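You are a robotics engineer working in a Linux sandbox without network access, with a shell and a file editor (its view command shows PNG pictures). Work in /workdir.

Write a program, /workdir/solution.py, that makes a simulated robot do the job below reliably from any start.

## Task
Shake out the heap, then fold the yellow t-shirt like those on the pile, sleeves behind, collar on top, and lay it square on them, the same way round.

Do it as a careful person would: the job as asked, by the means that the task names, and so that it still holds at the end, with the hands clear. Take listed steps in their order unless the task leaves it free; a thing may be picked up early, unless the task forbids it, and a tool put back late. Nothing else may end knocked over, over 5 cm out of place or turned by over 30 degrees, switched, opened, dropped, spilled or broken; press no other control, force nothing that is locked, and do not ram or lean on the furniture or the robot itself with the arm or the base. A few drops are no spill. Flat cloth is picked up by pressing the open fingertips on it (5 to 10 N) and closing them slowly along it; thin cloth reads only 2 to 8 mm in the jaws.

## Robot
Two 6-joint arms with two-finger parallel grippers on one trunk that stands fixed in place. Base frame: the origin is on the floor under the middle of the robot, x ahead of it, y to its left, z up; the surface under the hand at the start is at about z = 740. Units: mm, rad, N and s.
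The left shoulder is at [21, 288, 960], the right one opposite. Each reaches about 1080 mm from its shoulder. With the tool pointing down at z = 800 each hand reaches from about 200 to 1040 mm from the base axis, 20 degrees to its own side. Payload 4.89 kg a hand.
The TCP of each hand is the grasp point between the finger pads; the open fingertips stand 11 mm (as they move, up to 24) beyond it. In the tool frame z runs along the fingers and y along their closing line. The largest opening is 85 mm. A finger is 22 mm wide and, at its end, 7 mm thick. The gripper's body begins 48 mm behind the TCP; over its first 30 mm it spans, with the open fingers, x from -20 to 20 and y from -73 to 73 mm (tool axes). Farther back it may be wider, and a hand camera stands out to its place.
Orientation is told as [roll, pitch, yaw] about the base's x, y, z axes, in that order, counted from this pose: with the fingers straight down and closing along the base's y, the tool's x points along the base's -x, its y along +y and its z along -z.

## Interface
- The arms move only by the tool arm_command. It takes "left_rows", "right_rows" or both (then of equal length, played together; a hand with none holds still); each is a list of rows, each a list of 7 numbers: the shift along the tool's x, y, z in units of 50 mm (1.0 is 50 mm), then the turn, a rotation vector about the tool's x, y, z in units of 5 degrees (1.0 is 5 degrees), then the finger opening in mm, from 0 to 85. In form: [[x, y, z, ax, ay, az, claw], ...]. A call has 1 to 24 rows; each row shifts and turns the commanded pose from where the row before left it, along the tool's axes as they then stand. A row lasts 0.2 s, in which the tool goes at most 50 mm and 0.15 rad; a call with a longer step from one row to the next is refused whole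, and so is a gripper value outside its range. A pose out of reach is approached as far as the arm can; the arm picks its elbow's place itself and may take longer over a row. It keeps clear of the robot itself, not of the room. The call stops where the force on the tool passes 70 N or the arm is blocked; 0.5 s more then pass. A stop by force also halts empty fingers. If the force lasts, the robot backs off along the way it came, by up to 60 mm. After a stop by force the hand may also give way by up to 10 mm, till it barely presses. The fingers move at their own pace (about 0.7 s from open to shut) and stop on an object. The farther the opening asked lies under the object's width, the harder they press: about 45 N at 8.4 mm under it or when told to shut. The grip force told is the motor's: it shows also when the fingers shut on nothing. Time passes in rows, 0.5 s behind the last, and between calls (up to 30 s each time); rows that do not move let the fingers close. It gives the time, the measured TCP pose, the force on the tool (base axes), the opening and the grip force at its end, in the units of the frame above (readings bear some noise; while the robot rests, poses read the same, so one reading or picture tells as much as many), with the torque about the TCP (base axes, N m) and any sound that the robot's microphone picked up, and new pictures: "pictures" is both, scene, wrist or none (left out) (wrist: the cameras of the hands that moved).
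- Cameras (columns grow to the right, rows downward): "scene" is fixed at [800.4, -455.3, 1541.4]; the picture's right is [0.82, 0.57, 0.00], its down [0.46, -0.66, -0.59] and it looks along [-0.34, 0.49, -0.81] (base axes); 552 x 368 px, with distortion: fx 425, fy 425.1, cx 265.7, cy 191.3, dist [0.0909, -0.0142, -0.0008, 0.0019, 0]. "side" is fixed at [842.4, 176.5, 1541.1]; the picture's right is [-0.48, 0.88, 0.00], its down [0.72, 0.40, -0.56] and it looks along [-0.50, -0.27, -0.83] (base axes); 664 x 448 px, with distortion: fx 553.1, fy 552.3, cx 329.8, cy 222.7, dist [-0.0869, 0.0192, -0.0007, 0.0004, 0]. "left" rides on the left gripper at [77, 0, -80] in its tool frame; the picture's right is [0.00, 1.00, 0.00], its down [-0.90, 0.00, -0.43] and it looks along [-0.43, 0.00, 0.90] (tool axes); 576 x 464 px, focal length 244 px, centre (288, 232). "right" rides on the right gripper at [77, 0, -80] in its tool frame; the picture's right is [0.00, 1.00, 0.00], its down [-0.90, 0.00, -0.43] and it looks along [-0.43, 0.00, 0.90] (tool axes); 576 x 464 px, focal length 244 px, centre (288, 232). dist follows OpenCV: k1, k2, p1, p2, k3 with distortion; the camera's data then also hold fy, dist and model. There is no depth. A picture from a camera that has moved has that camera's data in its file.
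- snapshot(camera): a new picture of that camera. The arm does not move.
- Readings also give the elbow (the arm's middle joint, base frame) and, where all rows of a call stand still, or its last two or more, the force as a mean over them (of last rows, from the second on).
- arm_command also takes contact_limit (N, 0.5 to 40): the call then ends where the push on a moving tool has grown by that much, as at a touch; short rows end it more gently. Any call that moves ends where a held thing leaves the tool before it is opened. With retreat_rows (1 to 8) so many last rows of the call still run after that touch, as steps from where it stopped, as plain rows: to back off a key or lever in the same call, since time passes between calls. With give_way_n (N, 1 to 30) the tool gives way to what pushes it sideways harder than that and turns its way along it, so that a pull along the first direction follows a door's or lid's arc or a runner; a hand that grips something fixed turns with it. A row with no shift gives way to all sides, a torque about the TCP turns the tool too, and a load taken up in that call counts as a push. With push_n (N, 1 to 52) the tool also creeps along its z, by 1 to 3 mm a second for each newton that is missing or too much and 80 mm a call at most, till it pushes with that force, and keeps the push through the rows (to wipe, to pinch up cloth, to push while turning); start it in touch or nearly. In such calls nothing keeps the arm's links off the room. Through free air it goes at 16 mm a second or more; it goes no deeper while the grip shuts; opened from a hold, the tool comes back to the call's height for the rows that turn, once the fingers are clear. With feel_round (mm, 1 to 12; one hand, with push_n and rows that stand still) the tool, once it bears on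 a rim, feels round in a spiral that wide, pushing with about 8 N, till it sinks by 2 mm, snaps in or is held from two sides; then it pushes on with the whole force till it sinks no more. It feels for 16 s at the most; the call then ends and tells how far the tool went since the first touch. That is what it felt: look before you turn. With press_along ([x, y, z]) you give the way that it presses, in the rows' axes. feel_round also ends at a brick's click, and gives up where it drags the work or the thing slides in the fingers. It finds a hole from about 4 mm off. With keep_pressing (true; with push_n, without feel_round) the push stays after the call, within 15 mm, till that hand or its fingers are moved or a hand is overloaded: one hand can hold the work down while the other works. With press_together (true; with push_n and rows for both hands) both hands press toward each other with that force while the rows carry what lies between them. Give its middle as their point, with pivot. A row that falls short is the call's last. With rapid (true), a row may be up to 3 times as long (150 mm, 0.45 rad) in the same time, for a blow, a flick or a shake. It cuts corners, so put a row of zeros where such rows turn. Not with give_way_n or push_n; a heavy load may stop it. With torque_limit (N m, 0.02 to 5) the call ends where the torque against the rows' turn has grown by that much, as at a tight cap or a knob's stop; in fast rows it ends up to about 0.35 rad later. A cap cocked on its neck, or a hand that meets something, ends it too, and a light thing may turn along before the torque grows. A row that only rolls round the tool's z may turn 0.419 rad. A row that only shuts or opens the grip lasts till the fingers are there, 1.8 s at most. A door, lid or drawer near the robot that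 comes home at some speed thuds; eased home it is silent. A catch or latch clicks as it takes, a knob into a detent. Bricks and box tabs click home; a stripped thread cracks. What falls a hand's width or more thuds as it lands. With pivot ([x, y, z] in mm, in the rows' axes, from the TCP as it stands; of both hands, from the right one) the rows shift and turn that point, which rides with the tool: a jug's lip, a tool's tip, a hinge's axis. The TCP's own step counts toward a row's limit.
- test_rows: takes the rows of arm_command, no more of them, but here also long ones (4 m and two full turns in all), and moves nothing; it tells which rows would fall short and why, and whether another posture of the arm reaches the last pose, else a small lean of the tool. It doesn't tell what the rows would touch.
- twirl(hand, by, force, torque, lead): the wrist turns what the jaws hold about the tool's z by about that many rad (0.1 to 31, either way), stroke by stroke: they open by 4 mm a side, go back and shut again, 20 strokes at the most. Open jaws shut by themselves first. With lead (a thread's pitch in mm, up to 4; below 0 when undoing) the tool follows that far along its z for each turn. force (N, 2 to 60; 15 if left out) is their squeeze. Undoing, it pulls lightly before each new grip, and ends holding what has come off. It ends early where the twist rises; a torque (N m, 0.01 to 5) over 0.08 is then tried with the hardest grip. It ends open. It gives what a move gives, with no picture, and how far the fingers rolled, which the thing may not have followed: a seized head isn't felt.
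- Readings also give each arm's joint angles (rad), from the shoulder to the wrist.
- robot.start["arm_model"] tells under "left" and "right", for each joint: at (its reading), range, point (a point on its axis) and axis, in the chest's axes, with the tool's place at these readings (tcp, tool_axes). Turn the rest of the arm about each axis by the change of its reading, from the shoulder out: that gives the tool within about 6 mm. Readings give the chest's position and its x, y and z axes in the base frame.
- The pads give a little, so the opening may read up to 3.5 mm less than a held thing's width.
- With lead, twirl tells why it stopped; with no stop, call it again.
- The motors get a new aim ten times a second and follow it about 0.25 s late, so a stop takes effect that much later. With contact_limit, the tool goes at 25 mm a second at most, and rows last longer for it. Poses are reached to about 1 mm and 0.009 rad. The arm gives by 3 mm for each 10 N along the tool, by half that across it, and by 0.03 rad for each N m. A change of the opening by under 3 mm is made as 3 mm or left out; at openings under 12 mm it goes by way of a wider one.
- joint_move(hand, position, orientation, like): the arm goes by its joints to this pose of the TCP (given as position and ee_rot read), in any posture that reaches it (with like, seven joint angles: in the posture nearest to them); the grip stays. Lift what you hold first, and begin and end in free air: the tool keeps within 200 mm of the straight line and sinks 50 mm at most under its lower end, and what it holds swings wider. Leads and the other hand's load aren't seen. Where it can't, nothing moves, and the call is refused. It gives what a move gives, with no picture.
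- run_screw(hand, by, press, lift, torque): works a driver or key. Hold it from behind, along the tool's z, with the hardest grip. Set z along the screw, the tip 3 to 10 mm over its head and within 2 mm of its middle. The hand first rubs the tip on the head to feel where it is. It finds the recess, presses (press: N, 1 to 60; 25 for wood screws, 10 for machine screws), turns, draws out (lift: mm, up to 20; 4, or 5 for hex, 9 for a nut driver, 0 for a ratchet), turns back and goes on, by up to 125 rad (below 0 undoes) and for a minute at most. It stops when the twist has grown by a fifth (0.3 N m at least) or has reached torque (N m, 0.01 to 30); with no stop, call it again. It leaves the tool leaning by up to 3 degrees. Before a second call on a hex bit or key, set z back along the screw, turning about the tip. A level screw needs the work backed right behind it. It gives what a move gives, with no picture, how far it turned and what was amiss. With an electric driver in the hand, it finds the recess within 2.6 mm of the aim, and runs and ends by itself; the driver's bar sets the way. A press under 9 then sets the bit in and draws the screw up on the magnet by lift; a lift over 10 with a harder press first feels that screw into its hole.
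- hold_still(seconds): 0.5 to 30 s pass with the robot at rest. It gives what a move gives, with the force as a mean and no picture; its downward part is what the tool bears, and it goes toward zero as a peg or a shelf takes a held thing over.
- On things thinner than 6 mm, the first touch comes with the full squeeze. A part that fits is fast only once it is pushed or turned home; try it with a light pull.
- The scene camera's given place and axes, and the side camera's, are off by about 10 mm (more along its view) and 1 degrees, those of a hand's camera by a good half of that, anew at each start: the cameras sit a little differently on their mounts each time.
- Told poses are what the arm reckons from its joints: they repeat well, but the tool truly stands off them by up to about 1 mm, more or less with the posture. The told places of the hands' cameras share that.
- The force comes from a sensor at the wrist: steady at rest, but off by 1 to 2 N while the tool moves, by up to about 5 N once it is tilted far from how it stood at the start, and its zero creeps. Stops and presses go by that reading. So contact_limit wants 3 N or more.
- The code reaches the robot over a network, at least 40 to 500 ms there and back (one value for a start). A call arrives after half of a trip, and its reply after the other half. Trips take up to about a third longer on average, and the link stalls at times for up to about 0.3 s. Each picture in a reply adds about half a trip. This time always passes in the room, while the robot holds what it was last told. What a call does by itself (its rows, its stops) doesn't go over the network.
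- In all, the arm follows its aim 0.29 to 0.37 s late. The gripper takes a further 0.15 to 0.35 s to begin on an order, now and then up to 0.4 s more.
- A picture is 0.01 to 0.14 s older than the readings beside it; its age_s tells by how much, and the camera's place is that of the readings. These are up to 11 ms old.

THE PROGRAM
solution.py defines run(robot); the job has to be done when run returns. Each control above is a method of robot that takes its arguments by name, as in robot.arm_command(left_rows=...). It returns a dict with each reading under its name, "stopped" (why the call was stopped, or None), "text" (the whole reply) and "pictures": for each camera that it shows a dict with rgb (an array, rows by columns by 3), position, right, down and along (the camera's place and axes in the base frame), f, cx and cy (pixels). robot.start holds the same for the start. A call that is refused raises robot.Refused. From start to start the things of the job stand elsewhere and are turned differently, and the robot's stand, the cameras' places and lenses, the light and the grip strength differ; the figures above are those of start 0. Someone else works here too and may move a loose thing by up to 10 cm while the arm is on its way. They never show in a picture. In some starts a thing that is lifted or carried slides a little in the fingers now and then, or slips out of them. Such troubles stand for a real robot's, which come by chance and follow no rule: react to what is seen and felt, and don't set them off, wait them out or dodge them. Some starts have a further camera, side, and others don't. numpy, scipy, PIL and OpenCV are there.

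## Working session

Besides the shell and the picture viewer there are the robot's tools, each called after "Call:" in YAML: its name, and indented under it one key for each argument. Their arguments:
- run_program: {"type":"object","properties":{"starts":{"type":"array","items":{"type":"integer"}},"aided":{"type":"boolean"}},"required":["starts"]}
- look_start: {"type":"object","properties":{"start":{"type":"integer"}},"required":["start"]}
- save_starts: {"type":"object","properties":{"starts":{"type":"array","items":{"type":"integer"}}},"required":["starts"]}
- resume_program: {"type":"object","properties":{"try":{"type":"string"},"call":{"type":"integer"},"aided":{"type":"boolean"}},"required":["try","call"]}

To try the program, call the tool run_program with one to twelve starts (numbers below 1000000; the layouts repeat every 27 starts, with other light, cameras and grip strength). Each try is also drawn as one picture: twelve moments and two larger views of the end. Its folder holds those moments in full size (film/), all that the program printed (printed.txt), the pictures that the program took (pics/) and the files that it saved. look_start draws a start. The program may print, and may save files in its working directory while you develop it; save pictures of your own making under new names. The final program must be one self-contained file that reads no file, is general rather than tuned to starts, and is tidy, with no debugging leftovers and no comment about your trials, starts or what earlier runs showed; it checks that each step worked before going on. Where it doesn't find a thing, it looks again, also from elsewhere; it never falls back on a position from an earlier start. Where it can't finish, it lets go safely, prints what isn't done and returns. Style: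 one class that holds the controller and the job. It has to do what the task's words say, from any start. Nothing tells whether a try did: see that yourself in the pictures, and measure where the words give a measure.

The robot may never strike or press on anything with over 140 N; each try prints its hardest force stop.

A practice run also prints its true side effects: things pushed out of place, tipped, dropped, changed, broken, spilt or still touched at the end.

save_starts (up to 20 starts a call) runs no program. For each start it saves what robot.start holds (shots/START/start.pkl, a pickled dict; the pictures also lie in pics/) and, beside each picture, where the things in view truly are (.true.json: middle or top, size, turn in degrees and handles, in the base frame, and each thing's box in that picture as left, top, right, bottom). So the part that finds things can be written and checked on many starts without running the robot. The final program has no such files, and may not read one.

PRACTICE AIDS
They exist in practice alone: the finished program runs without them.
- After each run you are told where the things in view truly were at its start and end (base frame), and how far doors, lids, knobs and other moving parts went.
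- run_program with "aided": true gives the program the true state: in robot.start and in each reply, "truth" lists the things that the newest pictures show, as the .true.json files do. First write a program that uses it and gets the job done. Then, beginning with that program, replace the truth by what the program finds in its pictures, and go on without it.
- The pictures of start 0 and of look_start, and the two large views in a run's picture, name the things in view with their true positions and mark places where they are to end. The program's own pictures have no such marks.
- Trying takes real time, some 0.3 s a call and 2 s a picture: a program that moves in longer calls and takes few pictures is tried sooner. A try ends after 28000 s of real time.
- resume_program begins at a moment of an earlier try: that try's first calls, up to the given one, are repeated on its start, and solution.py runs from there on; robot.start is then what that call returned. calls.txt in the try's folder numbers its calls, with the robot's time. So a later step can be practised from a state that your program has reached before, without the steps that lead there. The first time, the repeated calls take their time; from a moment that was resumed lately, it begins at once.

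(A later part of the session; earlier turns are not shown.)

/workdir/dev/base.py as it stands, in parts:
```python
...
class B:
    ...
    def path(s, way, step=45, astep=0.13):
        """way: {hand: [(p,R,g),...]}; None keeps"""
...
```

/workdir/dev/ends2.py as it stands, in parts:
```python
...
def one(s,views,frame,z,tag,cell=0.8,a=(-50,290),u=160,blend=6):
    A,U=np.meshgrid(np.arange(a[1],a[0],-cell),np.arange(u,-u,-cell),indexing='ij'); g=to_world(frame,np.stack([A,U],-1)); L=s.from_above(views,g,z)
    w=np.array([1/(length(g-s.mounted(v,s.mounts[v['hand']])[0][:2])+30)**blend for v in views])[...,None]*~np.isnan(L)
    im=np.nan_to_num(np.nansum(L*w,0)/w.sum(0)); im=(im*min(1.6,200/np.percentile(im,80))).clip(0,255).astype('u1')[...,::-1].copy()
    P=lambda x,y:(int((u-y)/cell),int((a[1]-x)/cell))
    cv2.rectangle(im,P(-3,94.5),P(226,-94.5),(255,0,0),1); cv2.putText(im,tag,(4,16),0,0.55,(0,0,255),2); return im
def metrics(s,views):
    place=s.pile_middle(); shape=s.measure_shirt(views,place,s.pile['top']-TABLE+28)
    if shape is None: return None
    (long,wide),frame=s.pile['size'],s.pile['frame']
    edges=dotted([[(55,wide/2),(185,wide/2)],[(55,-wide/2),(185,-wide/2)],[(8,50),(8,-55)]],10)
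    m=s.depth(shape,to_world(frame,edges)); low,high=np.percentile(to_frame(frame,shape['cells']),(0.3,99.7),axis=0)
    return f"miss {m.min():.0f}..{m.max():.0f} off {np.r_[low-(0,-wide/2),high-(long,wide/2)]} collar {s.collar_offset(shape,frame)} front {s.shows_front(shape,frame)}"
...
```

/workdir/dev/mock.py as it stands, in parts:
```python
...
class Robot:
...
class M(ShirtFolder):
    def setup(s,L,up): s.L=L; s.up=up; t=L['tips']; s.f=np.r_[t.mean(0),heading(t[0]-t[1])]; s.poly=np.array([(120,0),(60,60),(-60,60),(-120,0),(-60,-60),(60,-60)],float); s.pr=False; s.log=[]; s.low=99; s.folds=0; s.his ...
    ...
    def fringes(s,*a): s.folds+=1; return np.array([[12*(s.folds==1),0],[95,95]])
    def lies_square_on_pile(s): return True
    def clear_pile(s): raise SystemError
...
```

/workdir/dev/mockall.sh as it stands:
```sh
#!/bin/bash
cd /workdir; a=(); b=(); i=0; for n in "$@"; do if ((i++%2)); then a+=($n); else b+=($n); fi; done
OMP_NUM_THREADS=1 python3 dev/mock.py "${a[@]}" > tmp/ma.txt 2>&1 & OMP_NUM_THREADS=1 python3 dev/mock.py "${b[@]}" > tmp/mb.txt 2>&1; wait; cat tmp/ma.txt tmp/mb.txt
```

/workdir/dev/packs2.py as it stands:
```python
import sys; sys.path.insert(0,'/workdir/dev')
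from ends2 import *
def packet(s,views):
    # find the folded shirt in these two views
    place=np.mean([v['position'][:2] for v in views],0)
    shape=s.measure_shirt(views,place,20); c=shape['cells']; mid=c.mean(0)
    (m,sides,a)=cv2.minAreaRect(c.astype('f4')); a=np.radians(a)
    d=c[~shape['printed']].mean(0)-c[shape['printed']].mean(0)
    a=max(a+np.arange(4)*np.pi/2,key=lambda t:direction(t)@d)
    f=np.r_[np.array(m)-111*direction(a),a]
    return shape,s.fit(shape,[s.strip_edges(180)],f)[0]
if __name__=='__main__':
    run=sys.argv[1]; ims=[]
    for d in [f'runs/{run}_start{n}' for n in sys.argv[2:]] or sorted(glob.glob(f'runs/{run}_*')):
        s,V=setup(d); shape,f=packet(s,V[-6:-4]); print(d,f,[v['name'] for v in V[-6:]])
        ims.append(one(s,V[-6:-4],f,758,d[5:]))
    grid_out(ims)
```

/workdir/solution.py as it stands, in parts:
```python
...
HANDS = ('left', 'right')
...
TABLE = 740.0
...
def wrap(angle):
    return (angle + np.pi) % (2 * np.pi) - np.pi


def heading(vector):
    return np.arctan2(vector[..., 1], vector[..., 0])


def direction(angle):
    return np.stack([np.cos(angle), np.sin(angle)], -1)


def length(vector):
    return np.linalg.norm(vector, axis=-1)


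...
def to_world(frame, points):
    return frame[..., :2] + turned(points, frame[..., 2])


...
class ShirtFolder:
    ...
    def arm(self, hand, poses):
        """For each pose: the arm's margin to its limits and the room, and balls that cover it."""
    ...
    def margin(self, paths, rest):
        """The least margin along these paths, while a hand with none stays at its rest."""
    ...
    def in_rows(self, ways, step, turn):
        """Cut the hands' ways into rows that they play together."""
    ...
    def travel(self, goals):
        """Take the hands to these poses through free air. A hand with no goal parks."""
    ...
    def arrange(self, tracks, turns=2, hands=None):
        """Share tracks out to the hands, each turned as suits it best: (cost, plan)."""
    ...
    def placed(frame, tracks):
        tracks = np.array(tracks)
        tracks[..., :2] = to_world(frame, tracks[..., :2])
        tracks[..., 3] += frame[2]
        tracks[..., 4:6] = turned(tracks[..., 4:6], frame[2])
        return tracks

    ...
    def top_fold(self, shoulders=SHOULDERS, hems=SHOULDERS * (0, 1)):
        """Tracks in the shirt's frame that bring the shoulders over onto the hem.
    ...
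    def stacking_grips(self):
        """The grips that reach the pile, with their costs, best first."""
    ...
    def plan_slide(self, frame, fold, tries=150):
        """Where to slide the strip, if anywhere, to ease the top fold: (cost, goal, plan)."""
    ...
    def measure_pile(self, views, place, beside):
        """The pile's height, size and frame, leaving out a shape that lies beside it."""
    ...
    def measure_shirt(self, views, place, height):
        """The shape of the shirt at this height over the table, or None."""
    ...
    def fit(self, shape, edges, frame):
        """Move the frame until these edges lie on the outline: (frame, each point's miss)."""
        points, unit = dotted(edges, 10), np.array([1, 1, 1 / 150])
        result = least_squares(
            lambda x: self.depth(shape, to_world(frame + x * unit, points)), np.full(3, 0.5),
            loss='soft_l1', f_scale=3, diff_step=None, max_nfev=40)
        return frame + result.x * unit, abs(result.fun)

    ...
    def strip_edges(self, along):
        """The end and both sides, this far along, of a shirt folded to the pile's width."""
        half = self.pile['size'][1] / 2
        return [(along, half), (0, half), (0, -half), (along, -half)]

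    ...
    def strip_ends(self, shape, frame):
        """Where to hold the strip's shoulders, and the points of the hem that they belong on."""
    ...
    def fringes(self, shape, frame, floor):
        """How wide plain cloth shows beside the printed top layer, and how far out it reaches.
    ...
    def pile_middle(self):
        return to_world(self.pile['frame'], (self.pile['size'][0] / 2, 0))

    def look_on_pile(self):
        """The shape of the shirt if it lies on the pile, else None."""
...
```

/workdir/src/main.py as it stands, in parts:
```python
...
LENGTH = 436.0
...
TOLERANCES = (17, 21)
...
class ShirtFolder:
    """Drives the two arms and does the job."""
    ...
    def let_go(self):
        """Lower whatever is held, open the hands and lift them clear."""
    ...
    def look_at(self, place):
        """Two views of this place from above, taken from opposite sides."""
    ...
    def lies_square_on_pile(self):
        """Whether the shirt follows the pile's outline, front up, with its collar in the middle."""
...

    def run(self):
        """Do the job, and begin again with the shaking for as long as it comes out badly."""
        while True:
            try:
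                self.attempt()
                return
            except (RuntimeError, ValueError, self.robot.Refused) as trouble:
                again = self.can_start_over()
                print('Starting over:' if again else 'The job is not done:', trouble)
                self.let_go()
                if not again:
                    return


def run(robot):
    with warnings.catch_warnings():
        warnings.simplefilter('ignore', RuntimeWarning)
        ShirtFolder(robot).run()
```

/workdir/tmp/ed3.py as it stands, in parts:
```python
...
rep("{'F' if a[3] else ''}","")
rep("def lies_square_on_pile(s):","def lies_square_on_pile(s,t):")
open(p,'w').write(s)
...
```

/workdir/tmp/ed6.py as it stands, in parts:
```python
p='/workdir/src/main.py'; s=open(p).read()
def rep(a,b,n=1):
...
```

Call:
run_program:
  starts: [606,607,608,609,610,611,612,613,614,615,616,617]
  aided: false

```text
start 606: the program ran to its end; ended at 1429 s after 557 calls; force stops 0; side effects: none; picture: runs/048_start606/film.png
truly, at the start (base frame, mm): yellow tie-dyed t-shirt middle [577.0, -72.0, 774.0], its own corners (two of the hem, then the upper outer ends) [[657.0, -79.0, 742.0], [585.0, -77.0, 741.0], [547.0, 33.0, 741.0], [617.0, -157.0, 741.0]], the middle of its top edge [495.0, -32.0, 748.0], 20% lying open; folded blue t-shirt middle [418.0, -598.0, 771.0], turned -79.0 degrees; folded pink t-shirt middle [426.0, -590.0, 750.0], turned -80.0 degrees
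truly, at the end (base frame, mm): yellow tie-dyed t-shirt middle [413.0, -597.0, 795.0], its own corners (two of the hem, then the upper outer ends) [[474.0, -561.0, 790.0], [478.0, -613.0, 790.0], [414.0, -659.0, 796.0], [459.0, -524.0, 802.0]], the middle of its top edge [532.0, -590.0, 781.0], 29% lying open; folded blue t-shirt middle [418.0, -598.0, 771.0], turned -79.0 degrees; folded pink t-shirt middle [426.0, -590.0, 750.0], turned -80.0 degrees
Starting over: the shirt does not lie square on the pile
Starting over: the shirt does not lie square on the pile

start 607: the program ran to its end; ended at 1855 s after 784 calls; force stops 0; side effects: none; picture: runs/048_start607/film.png
truly, at the start (base frame, mm): yellow tie-dyed t-shirt middle [527.0, 395.0, 774.0], its own corners (two of the hem, then the upper outer ends) [[607.0, 391.0, 742.0], [534.0, 390.0, 741.0], [493.0, 499.0, 741.0], [570.0, 312.0, 741.0]], the middle of its top edge [443.0, 431.0, 748.0], 20% lying open; folded blue t-shirt middle [345.0, -94.0, 771.0], turned -85.0 degrees; folded pink t-shirt middle [354.0, -89.0, 750.0], turned -86.0 degrees
truly, at the end (base frame, mm): yellow tie-dyed t-shirt middle [337.0, -98.0, 799.0], its own corners (two of the hem, then the upper outer ends) [[432.0, -45.0, 792.0], [420.0, -100.0, 789.0], [397.0, -122.0, 790.0], [275.0, -81.0, 809.0]], the middle of its top edge [443.0, -62.0, 785.0], 24% lying open
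Starting over: the shirt does not lie square on the pile
Starting over: a pose was out of reach
Starting over: the shirt does not lie square on the pile
The job is not done: the shirt does not lie square on the pile

start 608: the program ran to its end; ended at 750 s after 322 calls; force stops 0; side effects: none; picture: runs/048_start608/film.png
truly, at the start (base frame, mm): yellow tie-dyed t-shirt middle [716.0, 30.0, 774.0], its own corners (two of the hem, then the upper outer ends) [[763.0, 95.0, 742.0], [724.0, 34.0, 741.0], [610.0, 58.0, 741.0], [809.0, 20.0, 741.0]], the middle of its top edge [640.0, -20.0, 748.0], 20% lying open; folded blue t-shirt middle [892.0, -432.0, 771.0], turned -62.0 degrees; folded pink t-shirt middle [897.0, -429.0, 750.0], turned -64.0 degrees
truly, at the end (base frame, mm): yellow tie-dyed t-shirt middle [879.0, -434.0, 795.0], its own corners (two of the hem, then the upper outer ends) [[936.0, -378.0, 792.0], [948.0, -441.0, 788.0], [918.0, -492.0, 797.0], [845.0, -369.0, 794.0]], the middle of its top edge [985.0, -370.0, 784.0], 31% lying open
Starting over: the shirt does not lie square on the pile

start 609: the program ran to its end; ended at 1133 s after 462 calls; force stops 0; side effects: none; picture: runs/048_start609/film.png
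truly, at the start (base frame, mm): yellow tie-dyed t-shirt middle [706.0, 81.0, 774.0], its own corners (two of the hem, then the upper outer ends) [[761.0, 139.0, 742.0], [714.0, 84.0, 741.0], [605.0, 123.0, 741.0], [797.0, 60.0, 741.0]], the middle of its top edge [624.0, 42.0, 748.0], 20% lying open
truly, at the end (base frame, mm): yellow tie-dyed t-shirt middle [939.0, -505.0, 795.0], its own corners (two of the hem, then the upper outer ends) [[995.0, -454.0, 796.0], [1004.0, -489.0, 789.0], [970.0, -525.0, 790.0], [914.0, -439.0, 792.0]], the middle of its top edge [1045.0, -461.0, 783.0], 28% lying open
Starting over: the shirt does not lie square on the pile

start 610: the program ran to its end; ended at 306 s after 141 calls; force stops 0; side effects: none; picture: runs/048_start610/film.png
truly, at the start (base frame, mm): yellow tie-dyed t-shirt middle [760.0, 108.0, 774.0], its own corners (two of the hem, then the upper outer ends) [[808.0, 172.0, 742.0], [768.0, 111.0, 741.0], [655.0, 138.0, 741.0], [853.0, 97.0, 741.0]], the middle of its top edge [683.0, 59.0, 748.0], 20% lying open
truly, at the end (base frame, mm): yellow tie-dyed t-shirt middle [948.0, -451.0, 794.0], its own corners (two of the hem, then the upper outer ends) [[980.0, -376.0, 790.0], [1031.0, -424.0, 791.0], [1010.0, -513.0, 793.0], [928.0, -359.0, 792.0]], the middle of its top edge [1036.0, -372.0, 782.0], 32% lying open

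start 611: the program ran to its end; ended at 2031 s after 803 calls; force stops 0; side effects: none; picture: runs/048_start611/film.png
truly, at the start (base frame, mm): yellow tie-dyed t-shirt middle [775.0, 174.0, 774.0], its own corners (two of the hem, then the upper outer ends) [[811.0, 246.0, 742.0], [782.0, 179.0, 741.0], [666.0, 187.0, 741.0], [868.0, 179.0, 741.0]], the middle of its top edge [707.0, 113.0, 748.0], 20% lying open
truly, at the end (base frame, mm): yellow tie-dyed t-shirt middle [925.0, -383.0, 795.0], its own corners (two of the hem, then the upper outer ends) [[969.0, -294.0, 791.0], [997.0, -353.0, 790.0], [1023.0, -427.0, 796.0], [816.0, -390.0, 793.0]], the middle of its top edge [993.0, -289.0, 786.0], 28% lying open
Starting over: the shirt does not lie square on the pile
Starting over: the shirt would not lie flat

start 612: the program ran to its end; ended at 1514 s after 548 calls; force stops 0; side effects: none; picture: runs/048_start612/film.png
truly, at the start (base frame, mm): yellow tie-dyed t-shirt middle [486.0, 469.0, 774.0], its own corners (two of the hem, then the upper outer ends) [[510.0, 546.0, 742.0], [492.0, 476.0, 741.0], [377.0, 464.0, 741.0], [577.0, 490.0, 741.0]], the middle of its top edge [429.0, 398.0, 748.0], 20% lying open
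truly, at the end (base frame, mm): yellow tie-dyed t-shirt middle [500.0, 266.0, 747.0], its own corners (two of the hem, then the upper outer ends) [[716.0, 363.0, 753.0], [728.0, 238.0, 756.0], [387.0, 190.0, 753.0], [409.0, 279.0, 766.0]], the middle of its top edge [301.0, 242.0, 742.0], 54% lying open
Starting over: the shirt does not lie square on the pile
Starting over: the shirt would not lie flat
The job is not done: a fold is out of reach

start 613: the program ran to its end; ended at 1827 s after 754 calls; force stops 0; side effects: none; picture: runs/048_start613/film.png
truly, at the start (base frame, mm): yellow tie-dyed t-shirt middle [815.0, -88.0, 774.0], its own corners (two of the hem, then the upper outer ends) [[882.0, -43.0, 742.0], [824.0, -87.0, 741.0], [726.0, -24.0, 741.0], [899.0, -129.0, 741.0]], the middle of its top edge [726.0, -108.0, 748.0], 20% lying open
truly, at the end (base frame, mm): yellow tie-dyed t-shirt middle [957.0, -512.0, 793.0], its own corners (two of the hem, then the upper outer ends) [[983.0, -441.0, 791.0], [1041.0, -480.0, 791.0], [990.0, -505.0, 791.0], [863.0, -452.0, 756.0]], the middle of its top edge [1016.0, -408.0, 783.0], 31% lying open
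Starting over: the shirt does not lie square on the pile
Starting over: the shirt does not lie square on the pile
Starting over: the shirt does not lie square on the pile
The job is not done: the shirt does not lie square on the pile

start 614: the program ran to its end; ended at 1809 s after 660 calls; force stops 0; side effects: none; picture: runs/048_start614/film.png
truly, at the start (base frame, mm): yellow tie-dyed t-shirt middle [760.0, 45.0, 774.0], its own corners (two of the hem, then the upper outer ends) [[798.0, 117.0, 742.0], [768.0, 50.0, 741.0], [652.0, 59.0, 741.0], [854.0, 49.0, 741.0]], the middle of its top edge [692.0, -15.0, 748.0], 20% lying open
truly, at the end (base frame, mm): yellow tie-dyed t-shirt middle [659.0, -105.0, 749.0], its own corners (two of the hem, then the upper outer ends) [[796.0, -142.0, 745.0], [761.0, -170.0, 742.0], [638.0, 155.0, 747.0], [547.0, -316.0, 745.0]], the middle of its top edge [489.0, -60.0, 744.0], 72% lying open
Starting over: the shirt does not lie square on the pile
Starting over: the shirt would not lie flat
The job is not done: the shirt would not lie flat

start 615: the program ran to its end; ended at 695 s after 323 calls; force stops 6, the hardest at 117 N; side effects: none; picture: runs/048_start615/film.png
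truly, at the start (base frame, mm): yellow tie-dyed t-shirt middle [510.0, 443.0, 774.0], its own corners (two of the hem, then the upper outer ends) [[476.0, 515.0, 742.0], [510.0, 452.0, 741.0], [434.0, 364.0, 741.0], [563.0, 520.0, 741.0]], the middle of its top edge [517.0, 352.0, 748.0], 20% lying open
truly, at the end (base frame, mm): yellow tie-dyed t-shirt middle [560.0, 364.0, 747.0], its own corners (two of the hem, then the upper outer ends) [[782.0, 285.0, 758.0], [724.0, 209.0, 756.0], [446.0, 367.0, 764.0], [503.0, 434.0, 766.0]], the middle of its top edge [400.0, 483.0, 743.0], 56% lying open; folded blue t-shirt middle [937.0, 304.0, 771.0], turned 15.0 degrees; folded pink t-shirt middle [930.0, 311.0, 750.0], turned 14.0 degrees
Starting over: the shirt does not lie square on the pile
Starting over: stopped in row 7 (left hand): the force on the tool passed its limit at 81 N (the readings are from after the stop) (hand on the other arm); the commanded pose is now the measured one
Starting over: stopped in row 3 (left hand): the force on the tool passed its limit at 117 N (the readings are from after the stop) (hand on the other arm); the commanded pose is now the measured one
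Starting over: stopped in row 3 (left hand): the force on the tool passed its limit at 99 N (the readings are from after the stop) (hand on the other arm); the commanded pose is now the measured one
Starting over: stopped in row 3 (right hand): the force on the tool passed its limit at 76 N (the readings are from after the stop) (hand on the other arm); the commanded pose is now the measured one
Starting over: stopped in row 3 (left hand): the force on the tool passed its limit at 80 N (the readings are from after the stop) (hand on the other arm); the commanded pose is now the measured one
The job is not done: stopped in row 3 (left hand): the force on the tool passed its limit at 102 N (the readings are from after the stop) (hand on the other arm); the commanded pose is now the measured one

start 616: the program ran to its end; ended at 1609 s after 638 calls; force stops 0; side effects: none; picture: runs/048_start616/film.png
truly, at the start (base frame, mm): yellow tie-dyed t-shirt middle [648.0, 6.0, 774.0], its own corners (two of the hem, then the upper outer ends) [[718.0, 47.0, 742.0], [657.0, 7.0, 741.0], [563.0, 75.0, 741.0], [730.0, -39.0, 741.0]], the middle of its top edge [559.0, -9.0, 748.0], 20% lying open
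truly, at the end (base frame, mm): yellow tie-dyed t-shirt middle [864.0, -415.0, 794.0], its own corners (two of the hem, then the upper outer ends) [[907.0, -353.0, 787.0], [929.0, -414.0, 796.0], [910.0, -480.0, 792.0], [857.0, -304.0, 790.0]], the middle of its top edge [976.0, -352.0, 783.0], 32% lying open
Starting over: the shirt does not lie square on the pile
Starting over: the shirt does not lie square on the pile
Starting over: the shirt is not folded neatly
The job is not done: the shirt does not lie square on the pile

start 617: the program ran to its end; ended at 2034 s after 856 calls; force stops 0; side effects: tee pile was pushed out of place; picture: runs/048_start617/film.png
truly, at the start (base frame, mm): yellow tie-dyed t-shirt middle [673.0, -2.0, 774.0], its own corners (two of the hem, then the upper outer ends) [[726.0, 58.0, 742.0], [682.0, 1.0, 741.0], [571.0, 36.0, 741.0], [765.0, -20.0, 741.0]], the middle of its top edge [593.0, -45.0, 748.0], 20% lying open
truly, at the end (base frame, mm): yellow tie-dyed t-shirt middle [679.0, -122.0, 749.0], its own corners (two of the hem, then the upper outer ends) [[532.0, -289.0, 742.0], [450.0, -165.0, 742.0], [771.0, -19.0, 759.0], [765.0, -170.0, 741.0]], the middle of its top edge [865.0, -59.0, 747.0], 68% lying open
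Starting over: the shirt is not folded neatly
Starting over: the shirt does not lie square on the pile
Starting over: the shirt is not folded neatly
Starting over: the shirt does not lie square on the pile
The job is not done: the shirt would not lie flat
```

```bash
cd /workdir; cmp solution.py src/main_048.py && echo same; cat > dev/all48.py <<'E'
"every look on the pile that follows a transfer, with the program's measures"
import sys; sys.path.insert(0,'/workdir/dev')
from packs2 import *
rows=[]
for n in sys.argv[3:]:
    d=f'runs/{sys.argv[1]}_start{n}'; s,V=setup(d); ims=[]; mid=s.pile_middle(); s.attempts=1; s.state={'time_s':0}
    P=[V[i:i+2] for i in range(10,len(V)-1,2)]; prev=False
    for vs in P:
        place=np.mean([v['position'][:2] for v in vs],0); on=False
        if length(place-mid)<200:
            s.look_at=lambda p: vs
            sh=s.look_on_pile(); on=sh is not None
            if on and not prev:
                print(n,vs[0]['name'],metrics(s,vs),s.fringes(sh,s.pile['frame'],s.pile['top']).ravel(),flush=True)
                ims.append(one(s,vs,s.pile['frame'],802,f"{n} {vs[0]['name'][:4]}",1.3))
            elif not on:
                p=s.measure_pile(vs,mid,None)
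                if p and abs(p['size']-(223,187)).max()<8: s.pile=p; mid=s.pile_middle()
        prev=on
    if ims:
        while len(ims)<4: ims.append(0*ims[0])
        rows.append(np.hstack(ims[:4]))
cv2.imwrite(f'tmp/{sys.argv[2]}.png',np.vstack(rows))
E
(OMP_NUM_THREADS=1 timeout 200 python3 dev/all48.py 048 a 606 607 608 609 610 611 > tmp/a.txt 2>&1 & OMP_NUM_THREADS=1 timeout 200 python3 dev/all48.py 048 b 612 613 614 615 616 617 > tmp/b.txt 2>&1; wait); cat tmp/a.txt tmp/b.txt; python3 -c "
import cv2,numpy as np
a,b=cv2.imread('tmp/a.png'),cv2.imread('tmp/b.png'); h=max(len(a),len(b)); f=lambda x:np.pad(x,((0,h-len(x)),(0,0),(0,0))); cv2.imwrite('tmp/v.jpg',np.hstack([f(a),f(b)]))"; tail -32 runs/048_start615/calls.txt | tr '\n' ';'; ls runs/048_start615/film
```

```text
same
606 175_right.png miss -22..28 off [ 0.5 18.1  2.9 25.4] collar 39 front True [  0.  13. 136.  85.]
606 359_right.png miss -22..11 off [ 0.8 13.7  5.8  5. ] collar 24 front True [  7.   0. 110.  72.]
606 610_right.png miss -6..5 off [ 5.4  0.3  0.1 -1.5] collar -18 front True [  6.   0.  97. 100.]
607 189_right.png miss -5..12 off [ 5.2 -6.8  2.6  9.3] collar 30 front True [  0.  18. 114. 111.]
607 434_right.png miss -18..6 off [  2.   -1.6  -1.3 -13.7] collar -12 front True [  4.   7.  84. 103.]
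607 618_right.png miss -22..11 off [18.2 -8.2 -0.3 -1. ] collar 0 front True [ 16.4   0.  100.   94. ]
607 842_right.png miss -14..-3 off [18.9  9.8  2.  -5.3] collar 27 front True [12.7 10.  97.  90. ]
608 156_right.png miss -18..19 off [-0.8 12.3  6.2 15.9] collar 18 front True [  0.  15. 123.  94.]
608 364_right.png miss -8..10 off [ 0.4  4.9 -2.1  6.2] collar 9 front True [  0.   3. 103. 102.]
609 182_right.png miss -19..20 off [ -9.9   4.2 -21.3  15.2] collar 6 front True [  7.2   0.  111.   80. ]
609 512_right.png miss -14..12 off [-1.4  3.8 -8.5 -7.8] collar -6 front True [ 12.   0.  90. 100.]
610 165_right.png miss -2..10 off [-0.2 -5.9 -2.6  8.7] collar -6 front True [ 11.   0. 114. 110.]
611 255_right.png miss -12..15 off [-3.3  4.3 -7.3 10.4] collar 15 front True [ 17.7   0.  111.   95. ]
611 866_right.png miss -15..12 off [ 3.3  1.5 -9.8  8.8] collar 6 front True [ 13.    8.7 108.  105. ]
612 207_left.png miss -3..13 off [ 3.8 -4.   2.2 10. ] collar -3 front True [ 15.7   5.  107.  108. ]
613 208_right.png miss -22..27 off [ 4.1  5.3  2.2 22.4] collar 27 front True [  4.   0. 123.  77.]
613 446_right.png miss -24..22 off [-14.3   3.1  -8.9  17.5] collar 30 front True [ 19.    3.7 117.   97. ]
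613 645_right.png miss -10..23 off [-5.8  1.3  5.8 19.3] collar 6 front True [ 26.   0. 122.  95.]
613 812_right.png miss -7..16 off [ 2.2 -7.2 12.1 11.7] collar -12 front True [ 30.7   0.  118.  111. ]
614 155_right.png miss -13..24 off [ 0.7  0.4 -3.  20.1] collar 12 front True [ 33.   0. 131.  91.]
615 169_left.png miss -18..21 off [ 18.  -18.6  13.1   4.9] collar -21 front True [ 21.7   0.  100.  108. ]
616 159_right.png miss -11..18 off [-9.5 -3.3  0.2 -6.7] collar -27 front True [ 13.   0.  97. 102.]
616 368_right.png miss -10..16 off [-5.5  2.5  4.   5.5] collar 0 front True [ 21.7   0.  107.  103. ]
616 689_right.png miss -16..18 off [-7.3  2.  -2.2 12.7] collar 24 front True [ 12.   0. 116.  87.]
617 340_right.png miss -12..23 off [-12.9   1.1 -12.    3.2] collar 24 front True [  0.   6. 125. 102.]
617 681_right.png miss -31..35 off [-30.5 -27.7 -41.4 -28.3] collar -30 front False [ 21.   0.  82. 133.]
292 649.5 s snapshot;293 652.8 s arm_command;294 653.9 s hold_still;295 654.0 s snapshot;296 661.9 s arm_command;297 664.4 s arm_command;298 668.0 s arm_command;299 669.5 s arm_command;300 671.5 s arm_command;301 672.4 s arm_command;302 673.4 s arm_command;303 674.4 s arm_command;304 675.6 s arm_command;305 676.6 s arm_command;306 677.6 s arm_command;307 678.6 s arm_command;308 679.8 s arm_command;309 680.8 s arm_command;310 681.8 s arm_command;311 682.8 s arm_command;312 683.8 s arm_command;313 684.8 s arm_command;314 685.8 s arm_command;315 686.8 s arm_command;316 688.0 s arm_command;317 689.0 s arm_command;318 690.0 s arm_command;319 691.0 s arm_command;320 692.1 s arm_command;321 693.1 s arm_command;322 694.1 s arm_command;323 695.1 s arm_command;00_0s.png
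01_27s.png
02_60s.png
03_92s.png
04_118s.png
05_169s.png
06_215s.png
07_274s.png
08_341s.png
09_451s.png
10_573s.png
11_695s.png
```

View /workdir/tmp/v.jpg

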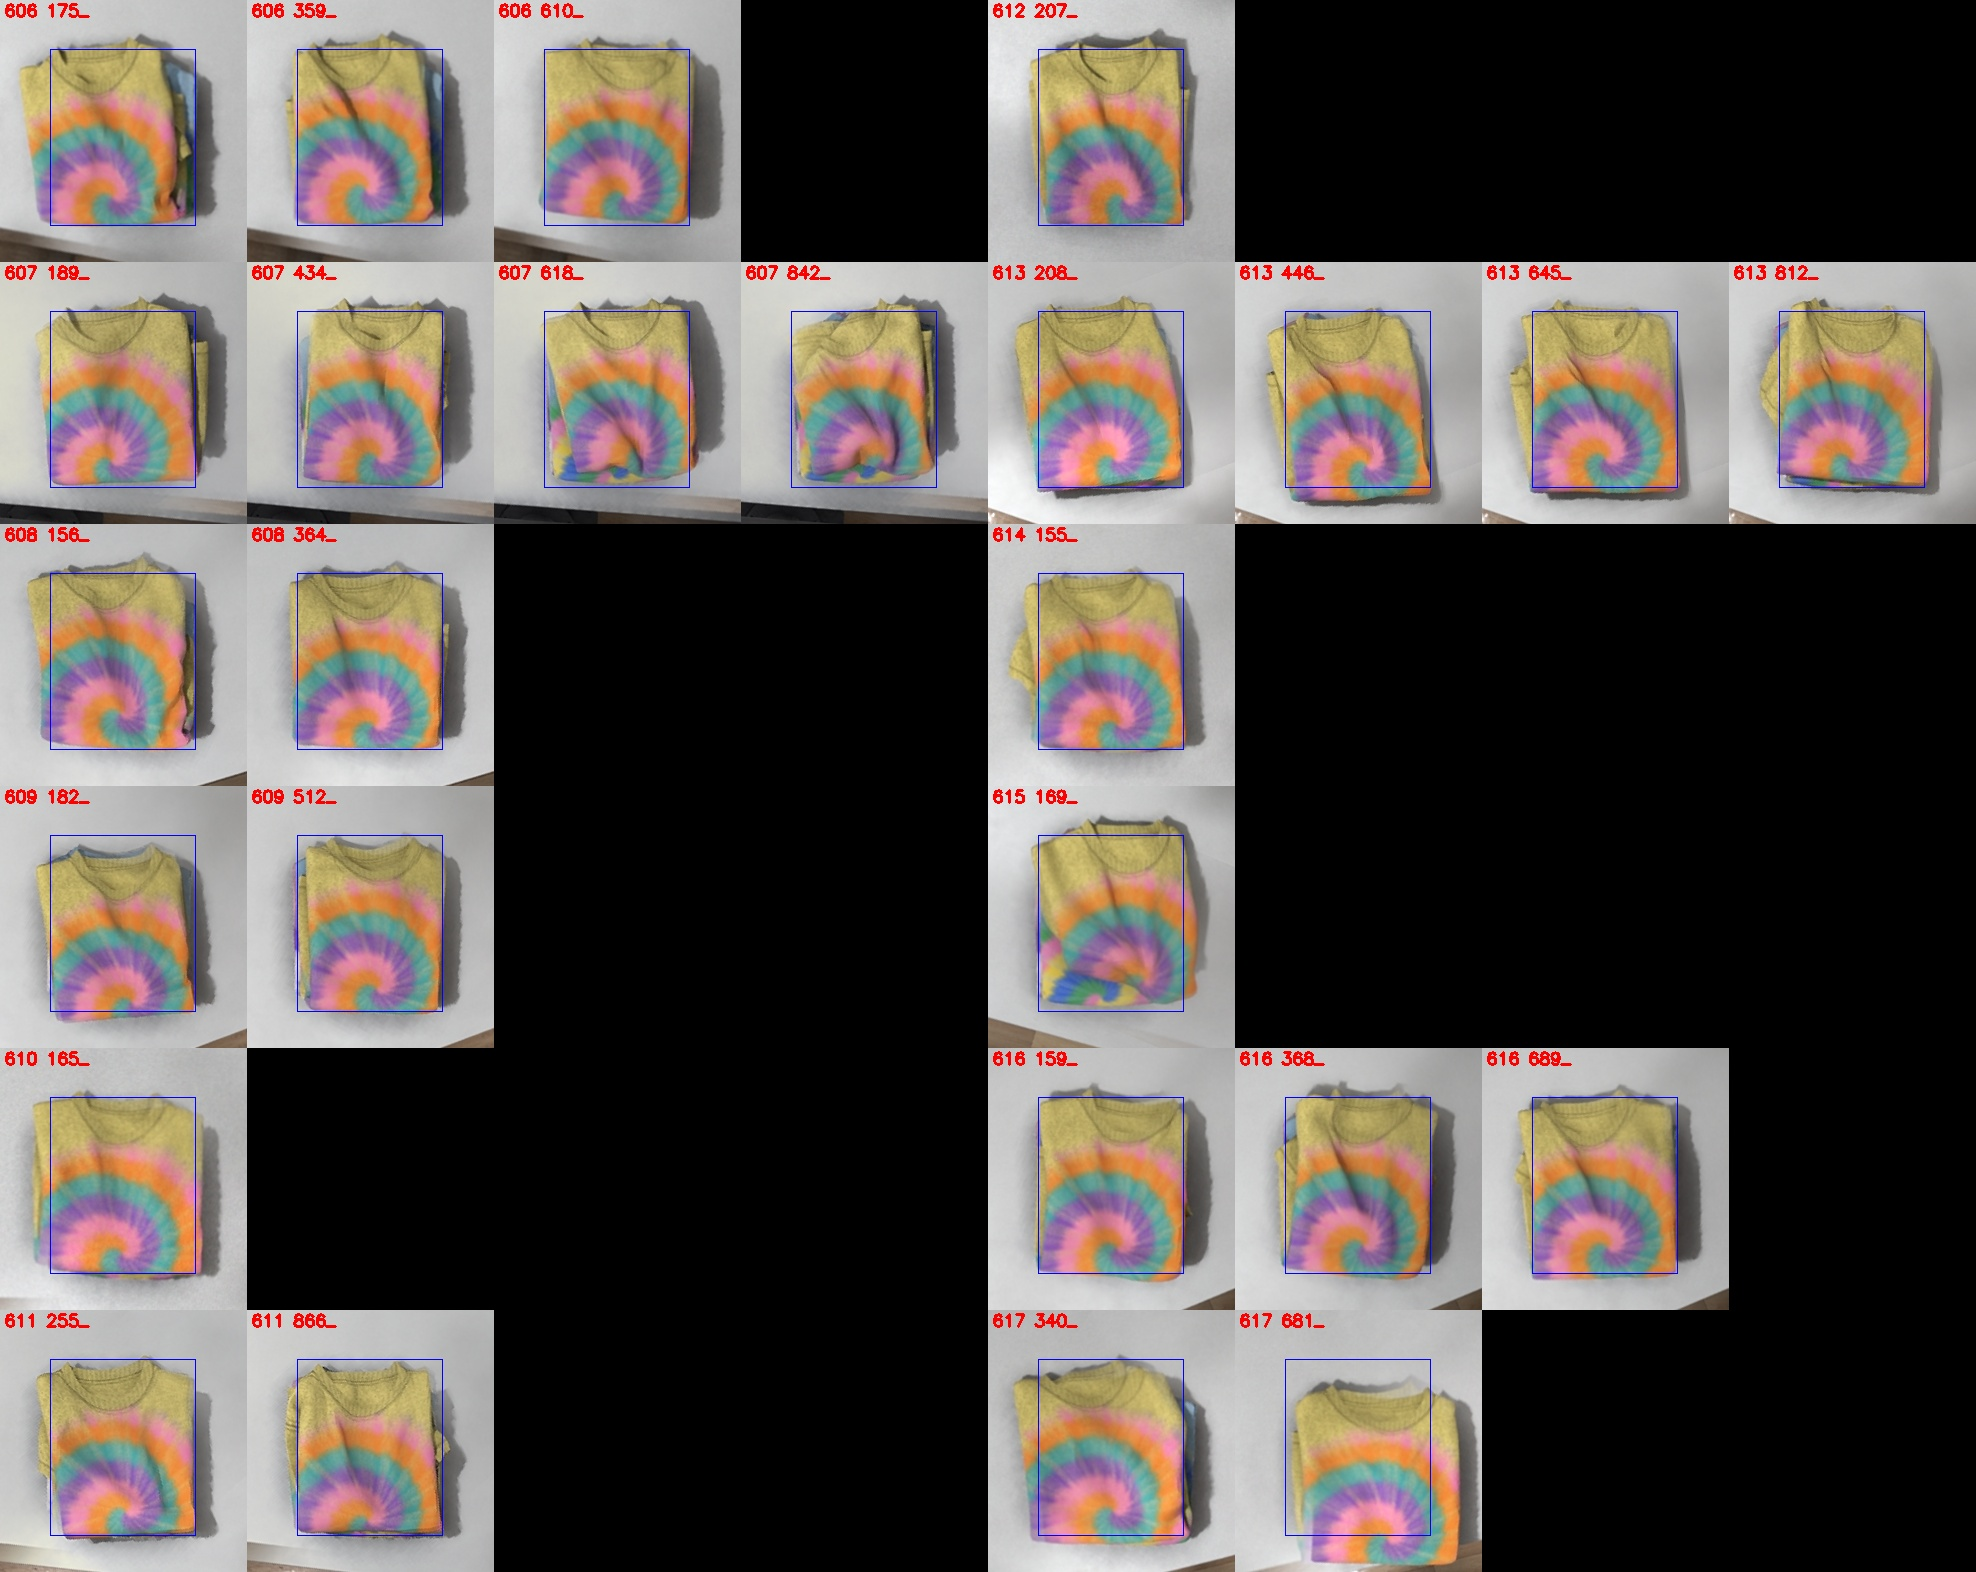

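View /workdir/runs/048_start615/film.png

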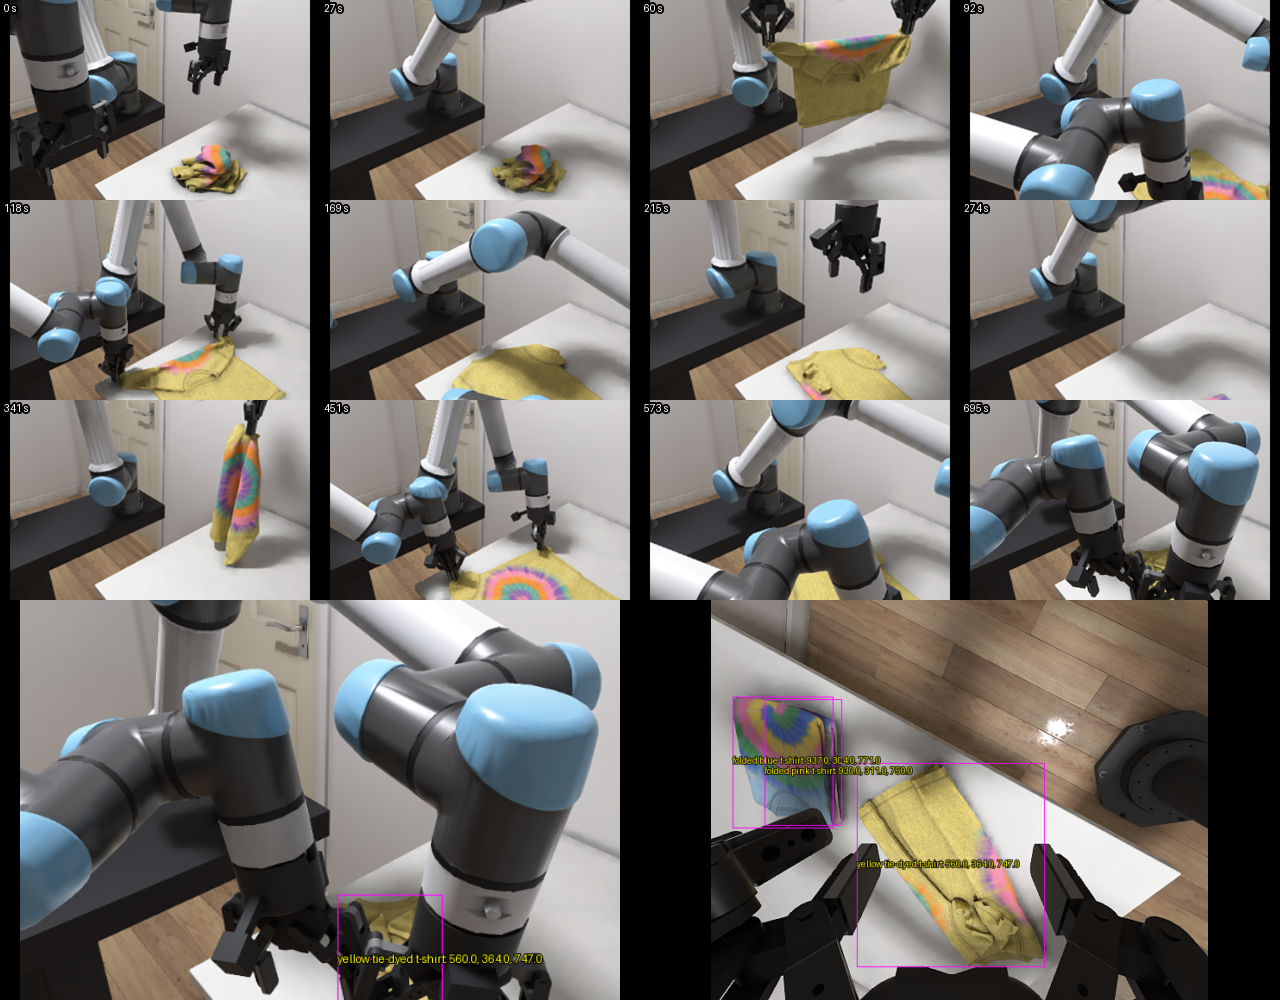

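```bash
cd /workdir; cp src/main_046.py solution.py; cmp solution.py runs/046_start595/solution.py && echo "restored the version of run 046"; cat > dev/hit615.py <<'E'
import sys; sys.path.insert(0,'/workdir/dev')
from ends2 import *
s,V=setup('runs/048_start615'); s.pile['grips']=s.stacking_grips(); vs=V[-2:]
hem=np.array([753.,247.]); neck=np.array([400.,483.]); g=np.r_[hem,heading(neck-hem)]
sh=s.measure_shirt(vs,to_world(g,(218,0)),6); g=s.fit(sh,[s.strip_edges(370)],g)[0]
fold=s.top_fold(*s.strip_ends(sh,g)); c,goal,plan=s.plan_slide(g,fold); print('frame',g,'slide',plan is not None,round(c))
if plan is None: plan=s.arrange(s.placed(g,fold))[1]
for h in plan: print(h,plan[h][0],np.degrees(plan[h][0,3:6]))
def gap(paths):
    n=len(next(iter(paths.values()))); (_,l),(_,r)=[s.arm(h,paths.get(h,np.tile(s.pose[h],(n,1)))) for h in HANDS]
    return (length(l[:,:,None,:3]-r[:,None,:,:3])-l[:,:,None,3]-r[:,None,:,3]).min((1,2))
def glide(ways,step=40,turn=.14,**k):
    p=s.in_rows(ways,step,turn); print(' leg gaps',gap(p).round(),'margin',round(s.margin(p,s.pose)),'open',[q[-1,6] for q in p.values()]); s.pose.update({h:q[-1].copy() for h,q in p.items()})
s.glide=glide; s.holds=lambda h,l=0:False
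v=vs[-1]; yaw=heading(v['axes'][:,0])-np.pi/2; s.pose[v['hand']]=np.r_[v['position'][:2]+77*direction(yaw),TABLE+370,wrap(yaw),0,0,85]; print(v['hand'],s.pose[v['hand']])
s.travel({h:t[0] for h,t in plan.items()}); print('then a restart'); s.travel({})
E
timeout 150 python3 dev/hit615.py
```

```text
restored the version of run 046
frame [784.7 339.4   3. ] slide True 14
left [757.  343.9 884.1  -0.2   0.1  -0.2  12. ] [-9.3  6.7 -9.3]
right [398.8 402.5 884.1  -0.2  -0.1   0.2  12. ] [-9.3 -6.7  9.3]
left [ 560.8  310.7 1110.     1.5    0.     0.    85. ]
 leg gaps [356. 375. 385. 386. 378. 371. 362. 331. 290. 246. 202. 163. 123.  90.  70.  37.  13.  25.  26.] margin 13 open [np.float64(12.0), np.float64(12.0)]
then a restart
 leg gaps [ 27.  30.  70. 122. 158. 200. 254. 311. 349. 364. 375. 385. 391. 395. 395. 384. 361. 328. 286.] margin 27 open [np.float64(85.0), np.float64(85.0)]
```

```bash
cd /workdir; cat >> dev/hit615.py <<'E'
print('from the end of the slide to the next look; goal',goal)
class R:
    def hold_still(self,seconds): return {}
s.robot=R(); s.read_poses=lambda:None; s.picture=lambda h:None
s.pose={h:plan[h][-1].copy() for h in HANDS}; print(s.pose)
def glide2(ways,step=40,turn=.14,**k):
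    p=s.in_rows(ways,step,turn); g=gap(p); print(' leg gaps',g.round(),'margin',round(s.margin(p,s.pose)))
    if g.min()<25:
        for h in p: print('   ',h,p[h][max(0,g.argmin()-2):g.argmin()+2].round(2).tolist())
    s.pose.update({h:q[-1].copy() for h,q in p.items()})
s.glide=glide2; s.look_at(to_world(goal,(LENGTH/2,0)))
E
timeout 150 python3 dev/hit615.py | tail -14
```

```text
frame [784.7 339.4   3. ] slide True 14
left [757.  343.9 884.1  -0.2   0.1  -0.2  12. ] [-9.3  6.7 -9.3]
right [398.8 402.5 884.1  -0.2  -0.1   0.2  12. ] [-9.3 -6.7  9.3]
left [ 560.8  310.7 1110.     1.5    0.     0.    85. ]
 leg gaps [356. 375. 385. 386. 378. 371. 362. 331. 290. 246. 202. 163. 123.  90.  70.  37.  13.  25.  26.] margin 13 open [np.float64(12.0), np.float64(12.0)]
then a restart
 leg gaps [ 27.  30.  70. 122. 158. 200. 254. 311. 349. 364. 375. 385. 391. 395. 395. 384. 361. 328. 286.] margin 27 open [np.float64(85.0), np.float64(85.0)]
from the end of the slide to the next look; goal [753.2 228.4   2.6]
{'left': array([728.7, 242.1, 853.6,  -0.5,  -0.1,  -0.2,  12. ]), 'right': array([412.2, 419.8, 858. ,  -0.5,  -0.1,   0.4,  12. ])}
 leg gaps [ 38.  15.  30.  49.  53.  83. 127. 178. 231. 285. 337. 369. 379. 385. 387. 391. 381. 361. 334.] margin 15
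    left [[723.04, 249.77, 864.26, -0.56, -0.09, -0.17, 85.0], [717.33, 257.42, 874.94, -0.61, -0.09, -0.16, 85.0], [711.46, 264.83, 885.63, -0.66, -0.08, -0.15, 85.0]]
    right [[453.57, 375.3, 866.4, -0.49, -0.08, 0.37, 85.0], [494.95, 330.83, 874.82, -0.47, -0.05, 0.36, 85.0], [528.04, 282.97, 883.24, -0.45, -0.03, 0.35, 85.0]]
 leg gaps [333. 333. 332. 331. 331. 330. 330. 330. 329. 329. 329. 329.] margin 94
```

```bash
cd /workdir; cp src/main_046.py src/main.py; python3 - <<'E'
p='src/main.py'
s=open(p).read()
a=s.index('    def run(self):'); b=s.index('\n\ndef run(robot):')
s=s[:a]+'''    def run(self):
        """Do the job. If it comes out badly, begin again, unless the arms have met."""
        for number, tolerance in enumerate(TOLERANCES, 1):
            last = number == len(TOLERANCES)
            try:
                self.attempt(tolerance, last)
                return
            except (RuntimeError, ValueError, self.robot.Refused) as trouble:
                last = last or 'on the other arm' in str(trouble)
                print('The shirt is not folded and stacked:' if last else 'Starting over:', trouble)
                self.let_go()
                if last:
                    return
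'''+s[b:]
open(p,'w').write(s)
p='dev/mock.py'
s=open(p).read()
s=s.replace("def lies_square_on_pile(s)","def lies_square_on_pile(s,t)")
open(p,'w').write(s)
E
cp src/main.py solution.py; diff runs/046_start595/solution.py solution.py; awk 'length>100{print "long line "FNR}' solution.py; grep -n "open(\|pickle\|truth\|import " solution.py
python3 - <<'E'
import sys; sys.path[:0]=['/workdir/dev','/workdir/src']
from mock import Robot
import main
for text in ('the force on the tool passed its limit at 81 N (hand on the other arm)','the shirt does not lie square on the pile'):
    r=Robot(0); s=main.ShirtFolder(r); calls=[]
    def attempt(t,l): calls.append(t); raise RuntimeError(text)
    s.attempt=attempt; s.run(); print('attempts:',len(calls))
E
timeout 170 dev/mockall.sh 0 4 | cut -c1-200; cmp src/main.py solution.py && echo final
```

```text
1536c1536
<         """Do the job, and begin again with the shaking for as long as it comes out badly."""
---
>         """Do the job. If it comes out badly, begin again, unless the arms have met."""
1542a1543
>                 last = last or 'on the other arm' in str(trouble)
1544a1546,1547
>                 if last:
>                     return
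11:import itertools
12:import warnings
14:import cv2
15:import numpy as np
16:from scipy import ndimage
17:from scipy.optimize import least_squares
18:from scipy.spatial.distance import cdist
19:from scipy.spatial.transform import Rotation
The shirt is not folded and stacked: the force on the tool passed its limit at 81 N (hand on the other arm)
attempts: 1
Starting over: the shirt does not lie square on the pile
Starting over: the shirt does not lie square on the pile
Starting over: the shirt does not lie square on the pile
The shirt is not folded and stacked: the shirt does not lie square on the pile
attempts: 4
4 True sim 227 low 4 2c 3s 14 (610,-250,40) | 2c 2s 15 (835,-25,220) | 2H 6s 43 (785,-300,100) | f2 | f2 | f2 | stack 0s 7 ('right', -1, 0.6, -1) lean 0.8 far 506 push 46 spin 127
4 False sim 196 low 2 2c 3s 14 (610,-250,40) | 2H 7s 29 (860,25,230) | f2 | f1 | f1 | f2 | stack 0s 3 ('right', -1, 0.3, -1) lean 0.8 far 316 push 0 spin 20
0 True sim 196 low -5 2c 8s 1 (510,25,270) | 2H 7s 5 (385,-175,0) | f2 | f2 | f2 | stack 0s 8 ('right', -1, 1.5, -1) lean 0.6 far 350 push 1 spin 193
0 False sim 226 low -5 2c 8s 1 (510,25,270) | 2c 4s 3 (485,-350,70) | 2H 11s 5 (385,-175,0) | f2 | f2 | f2 | stack 0s 8 ('right', -1, 1.5, -1) lean 0.6 far 363 push 0 spin 198
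final
```

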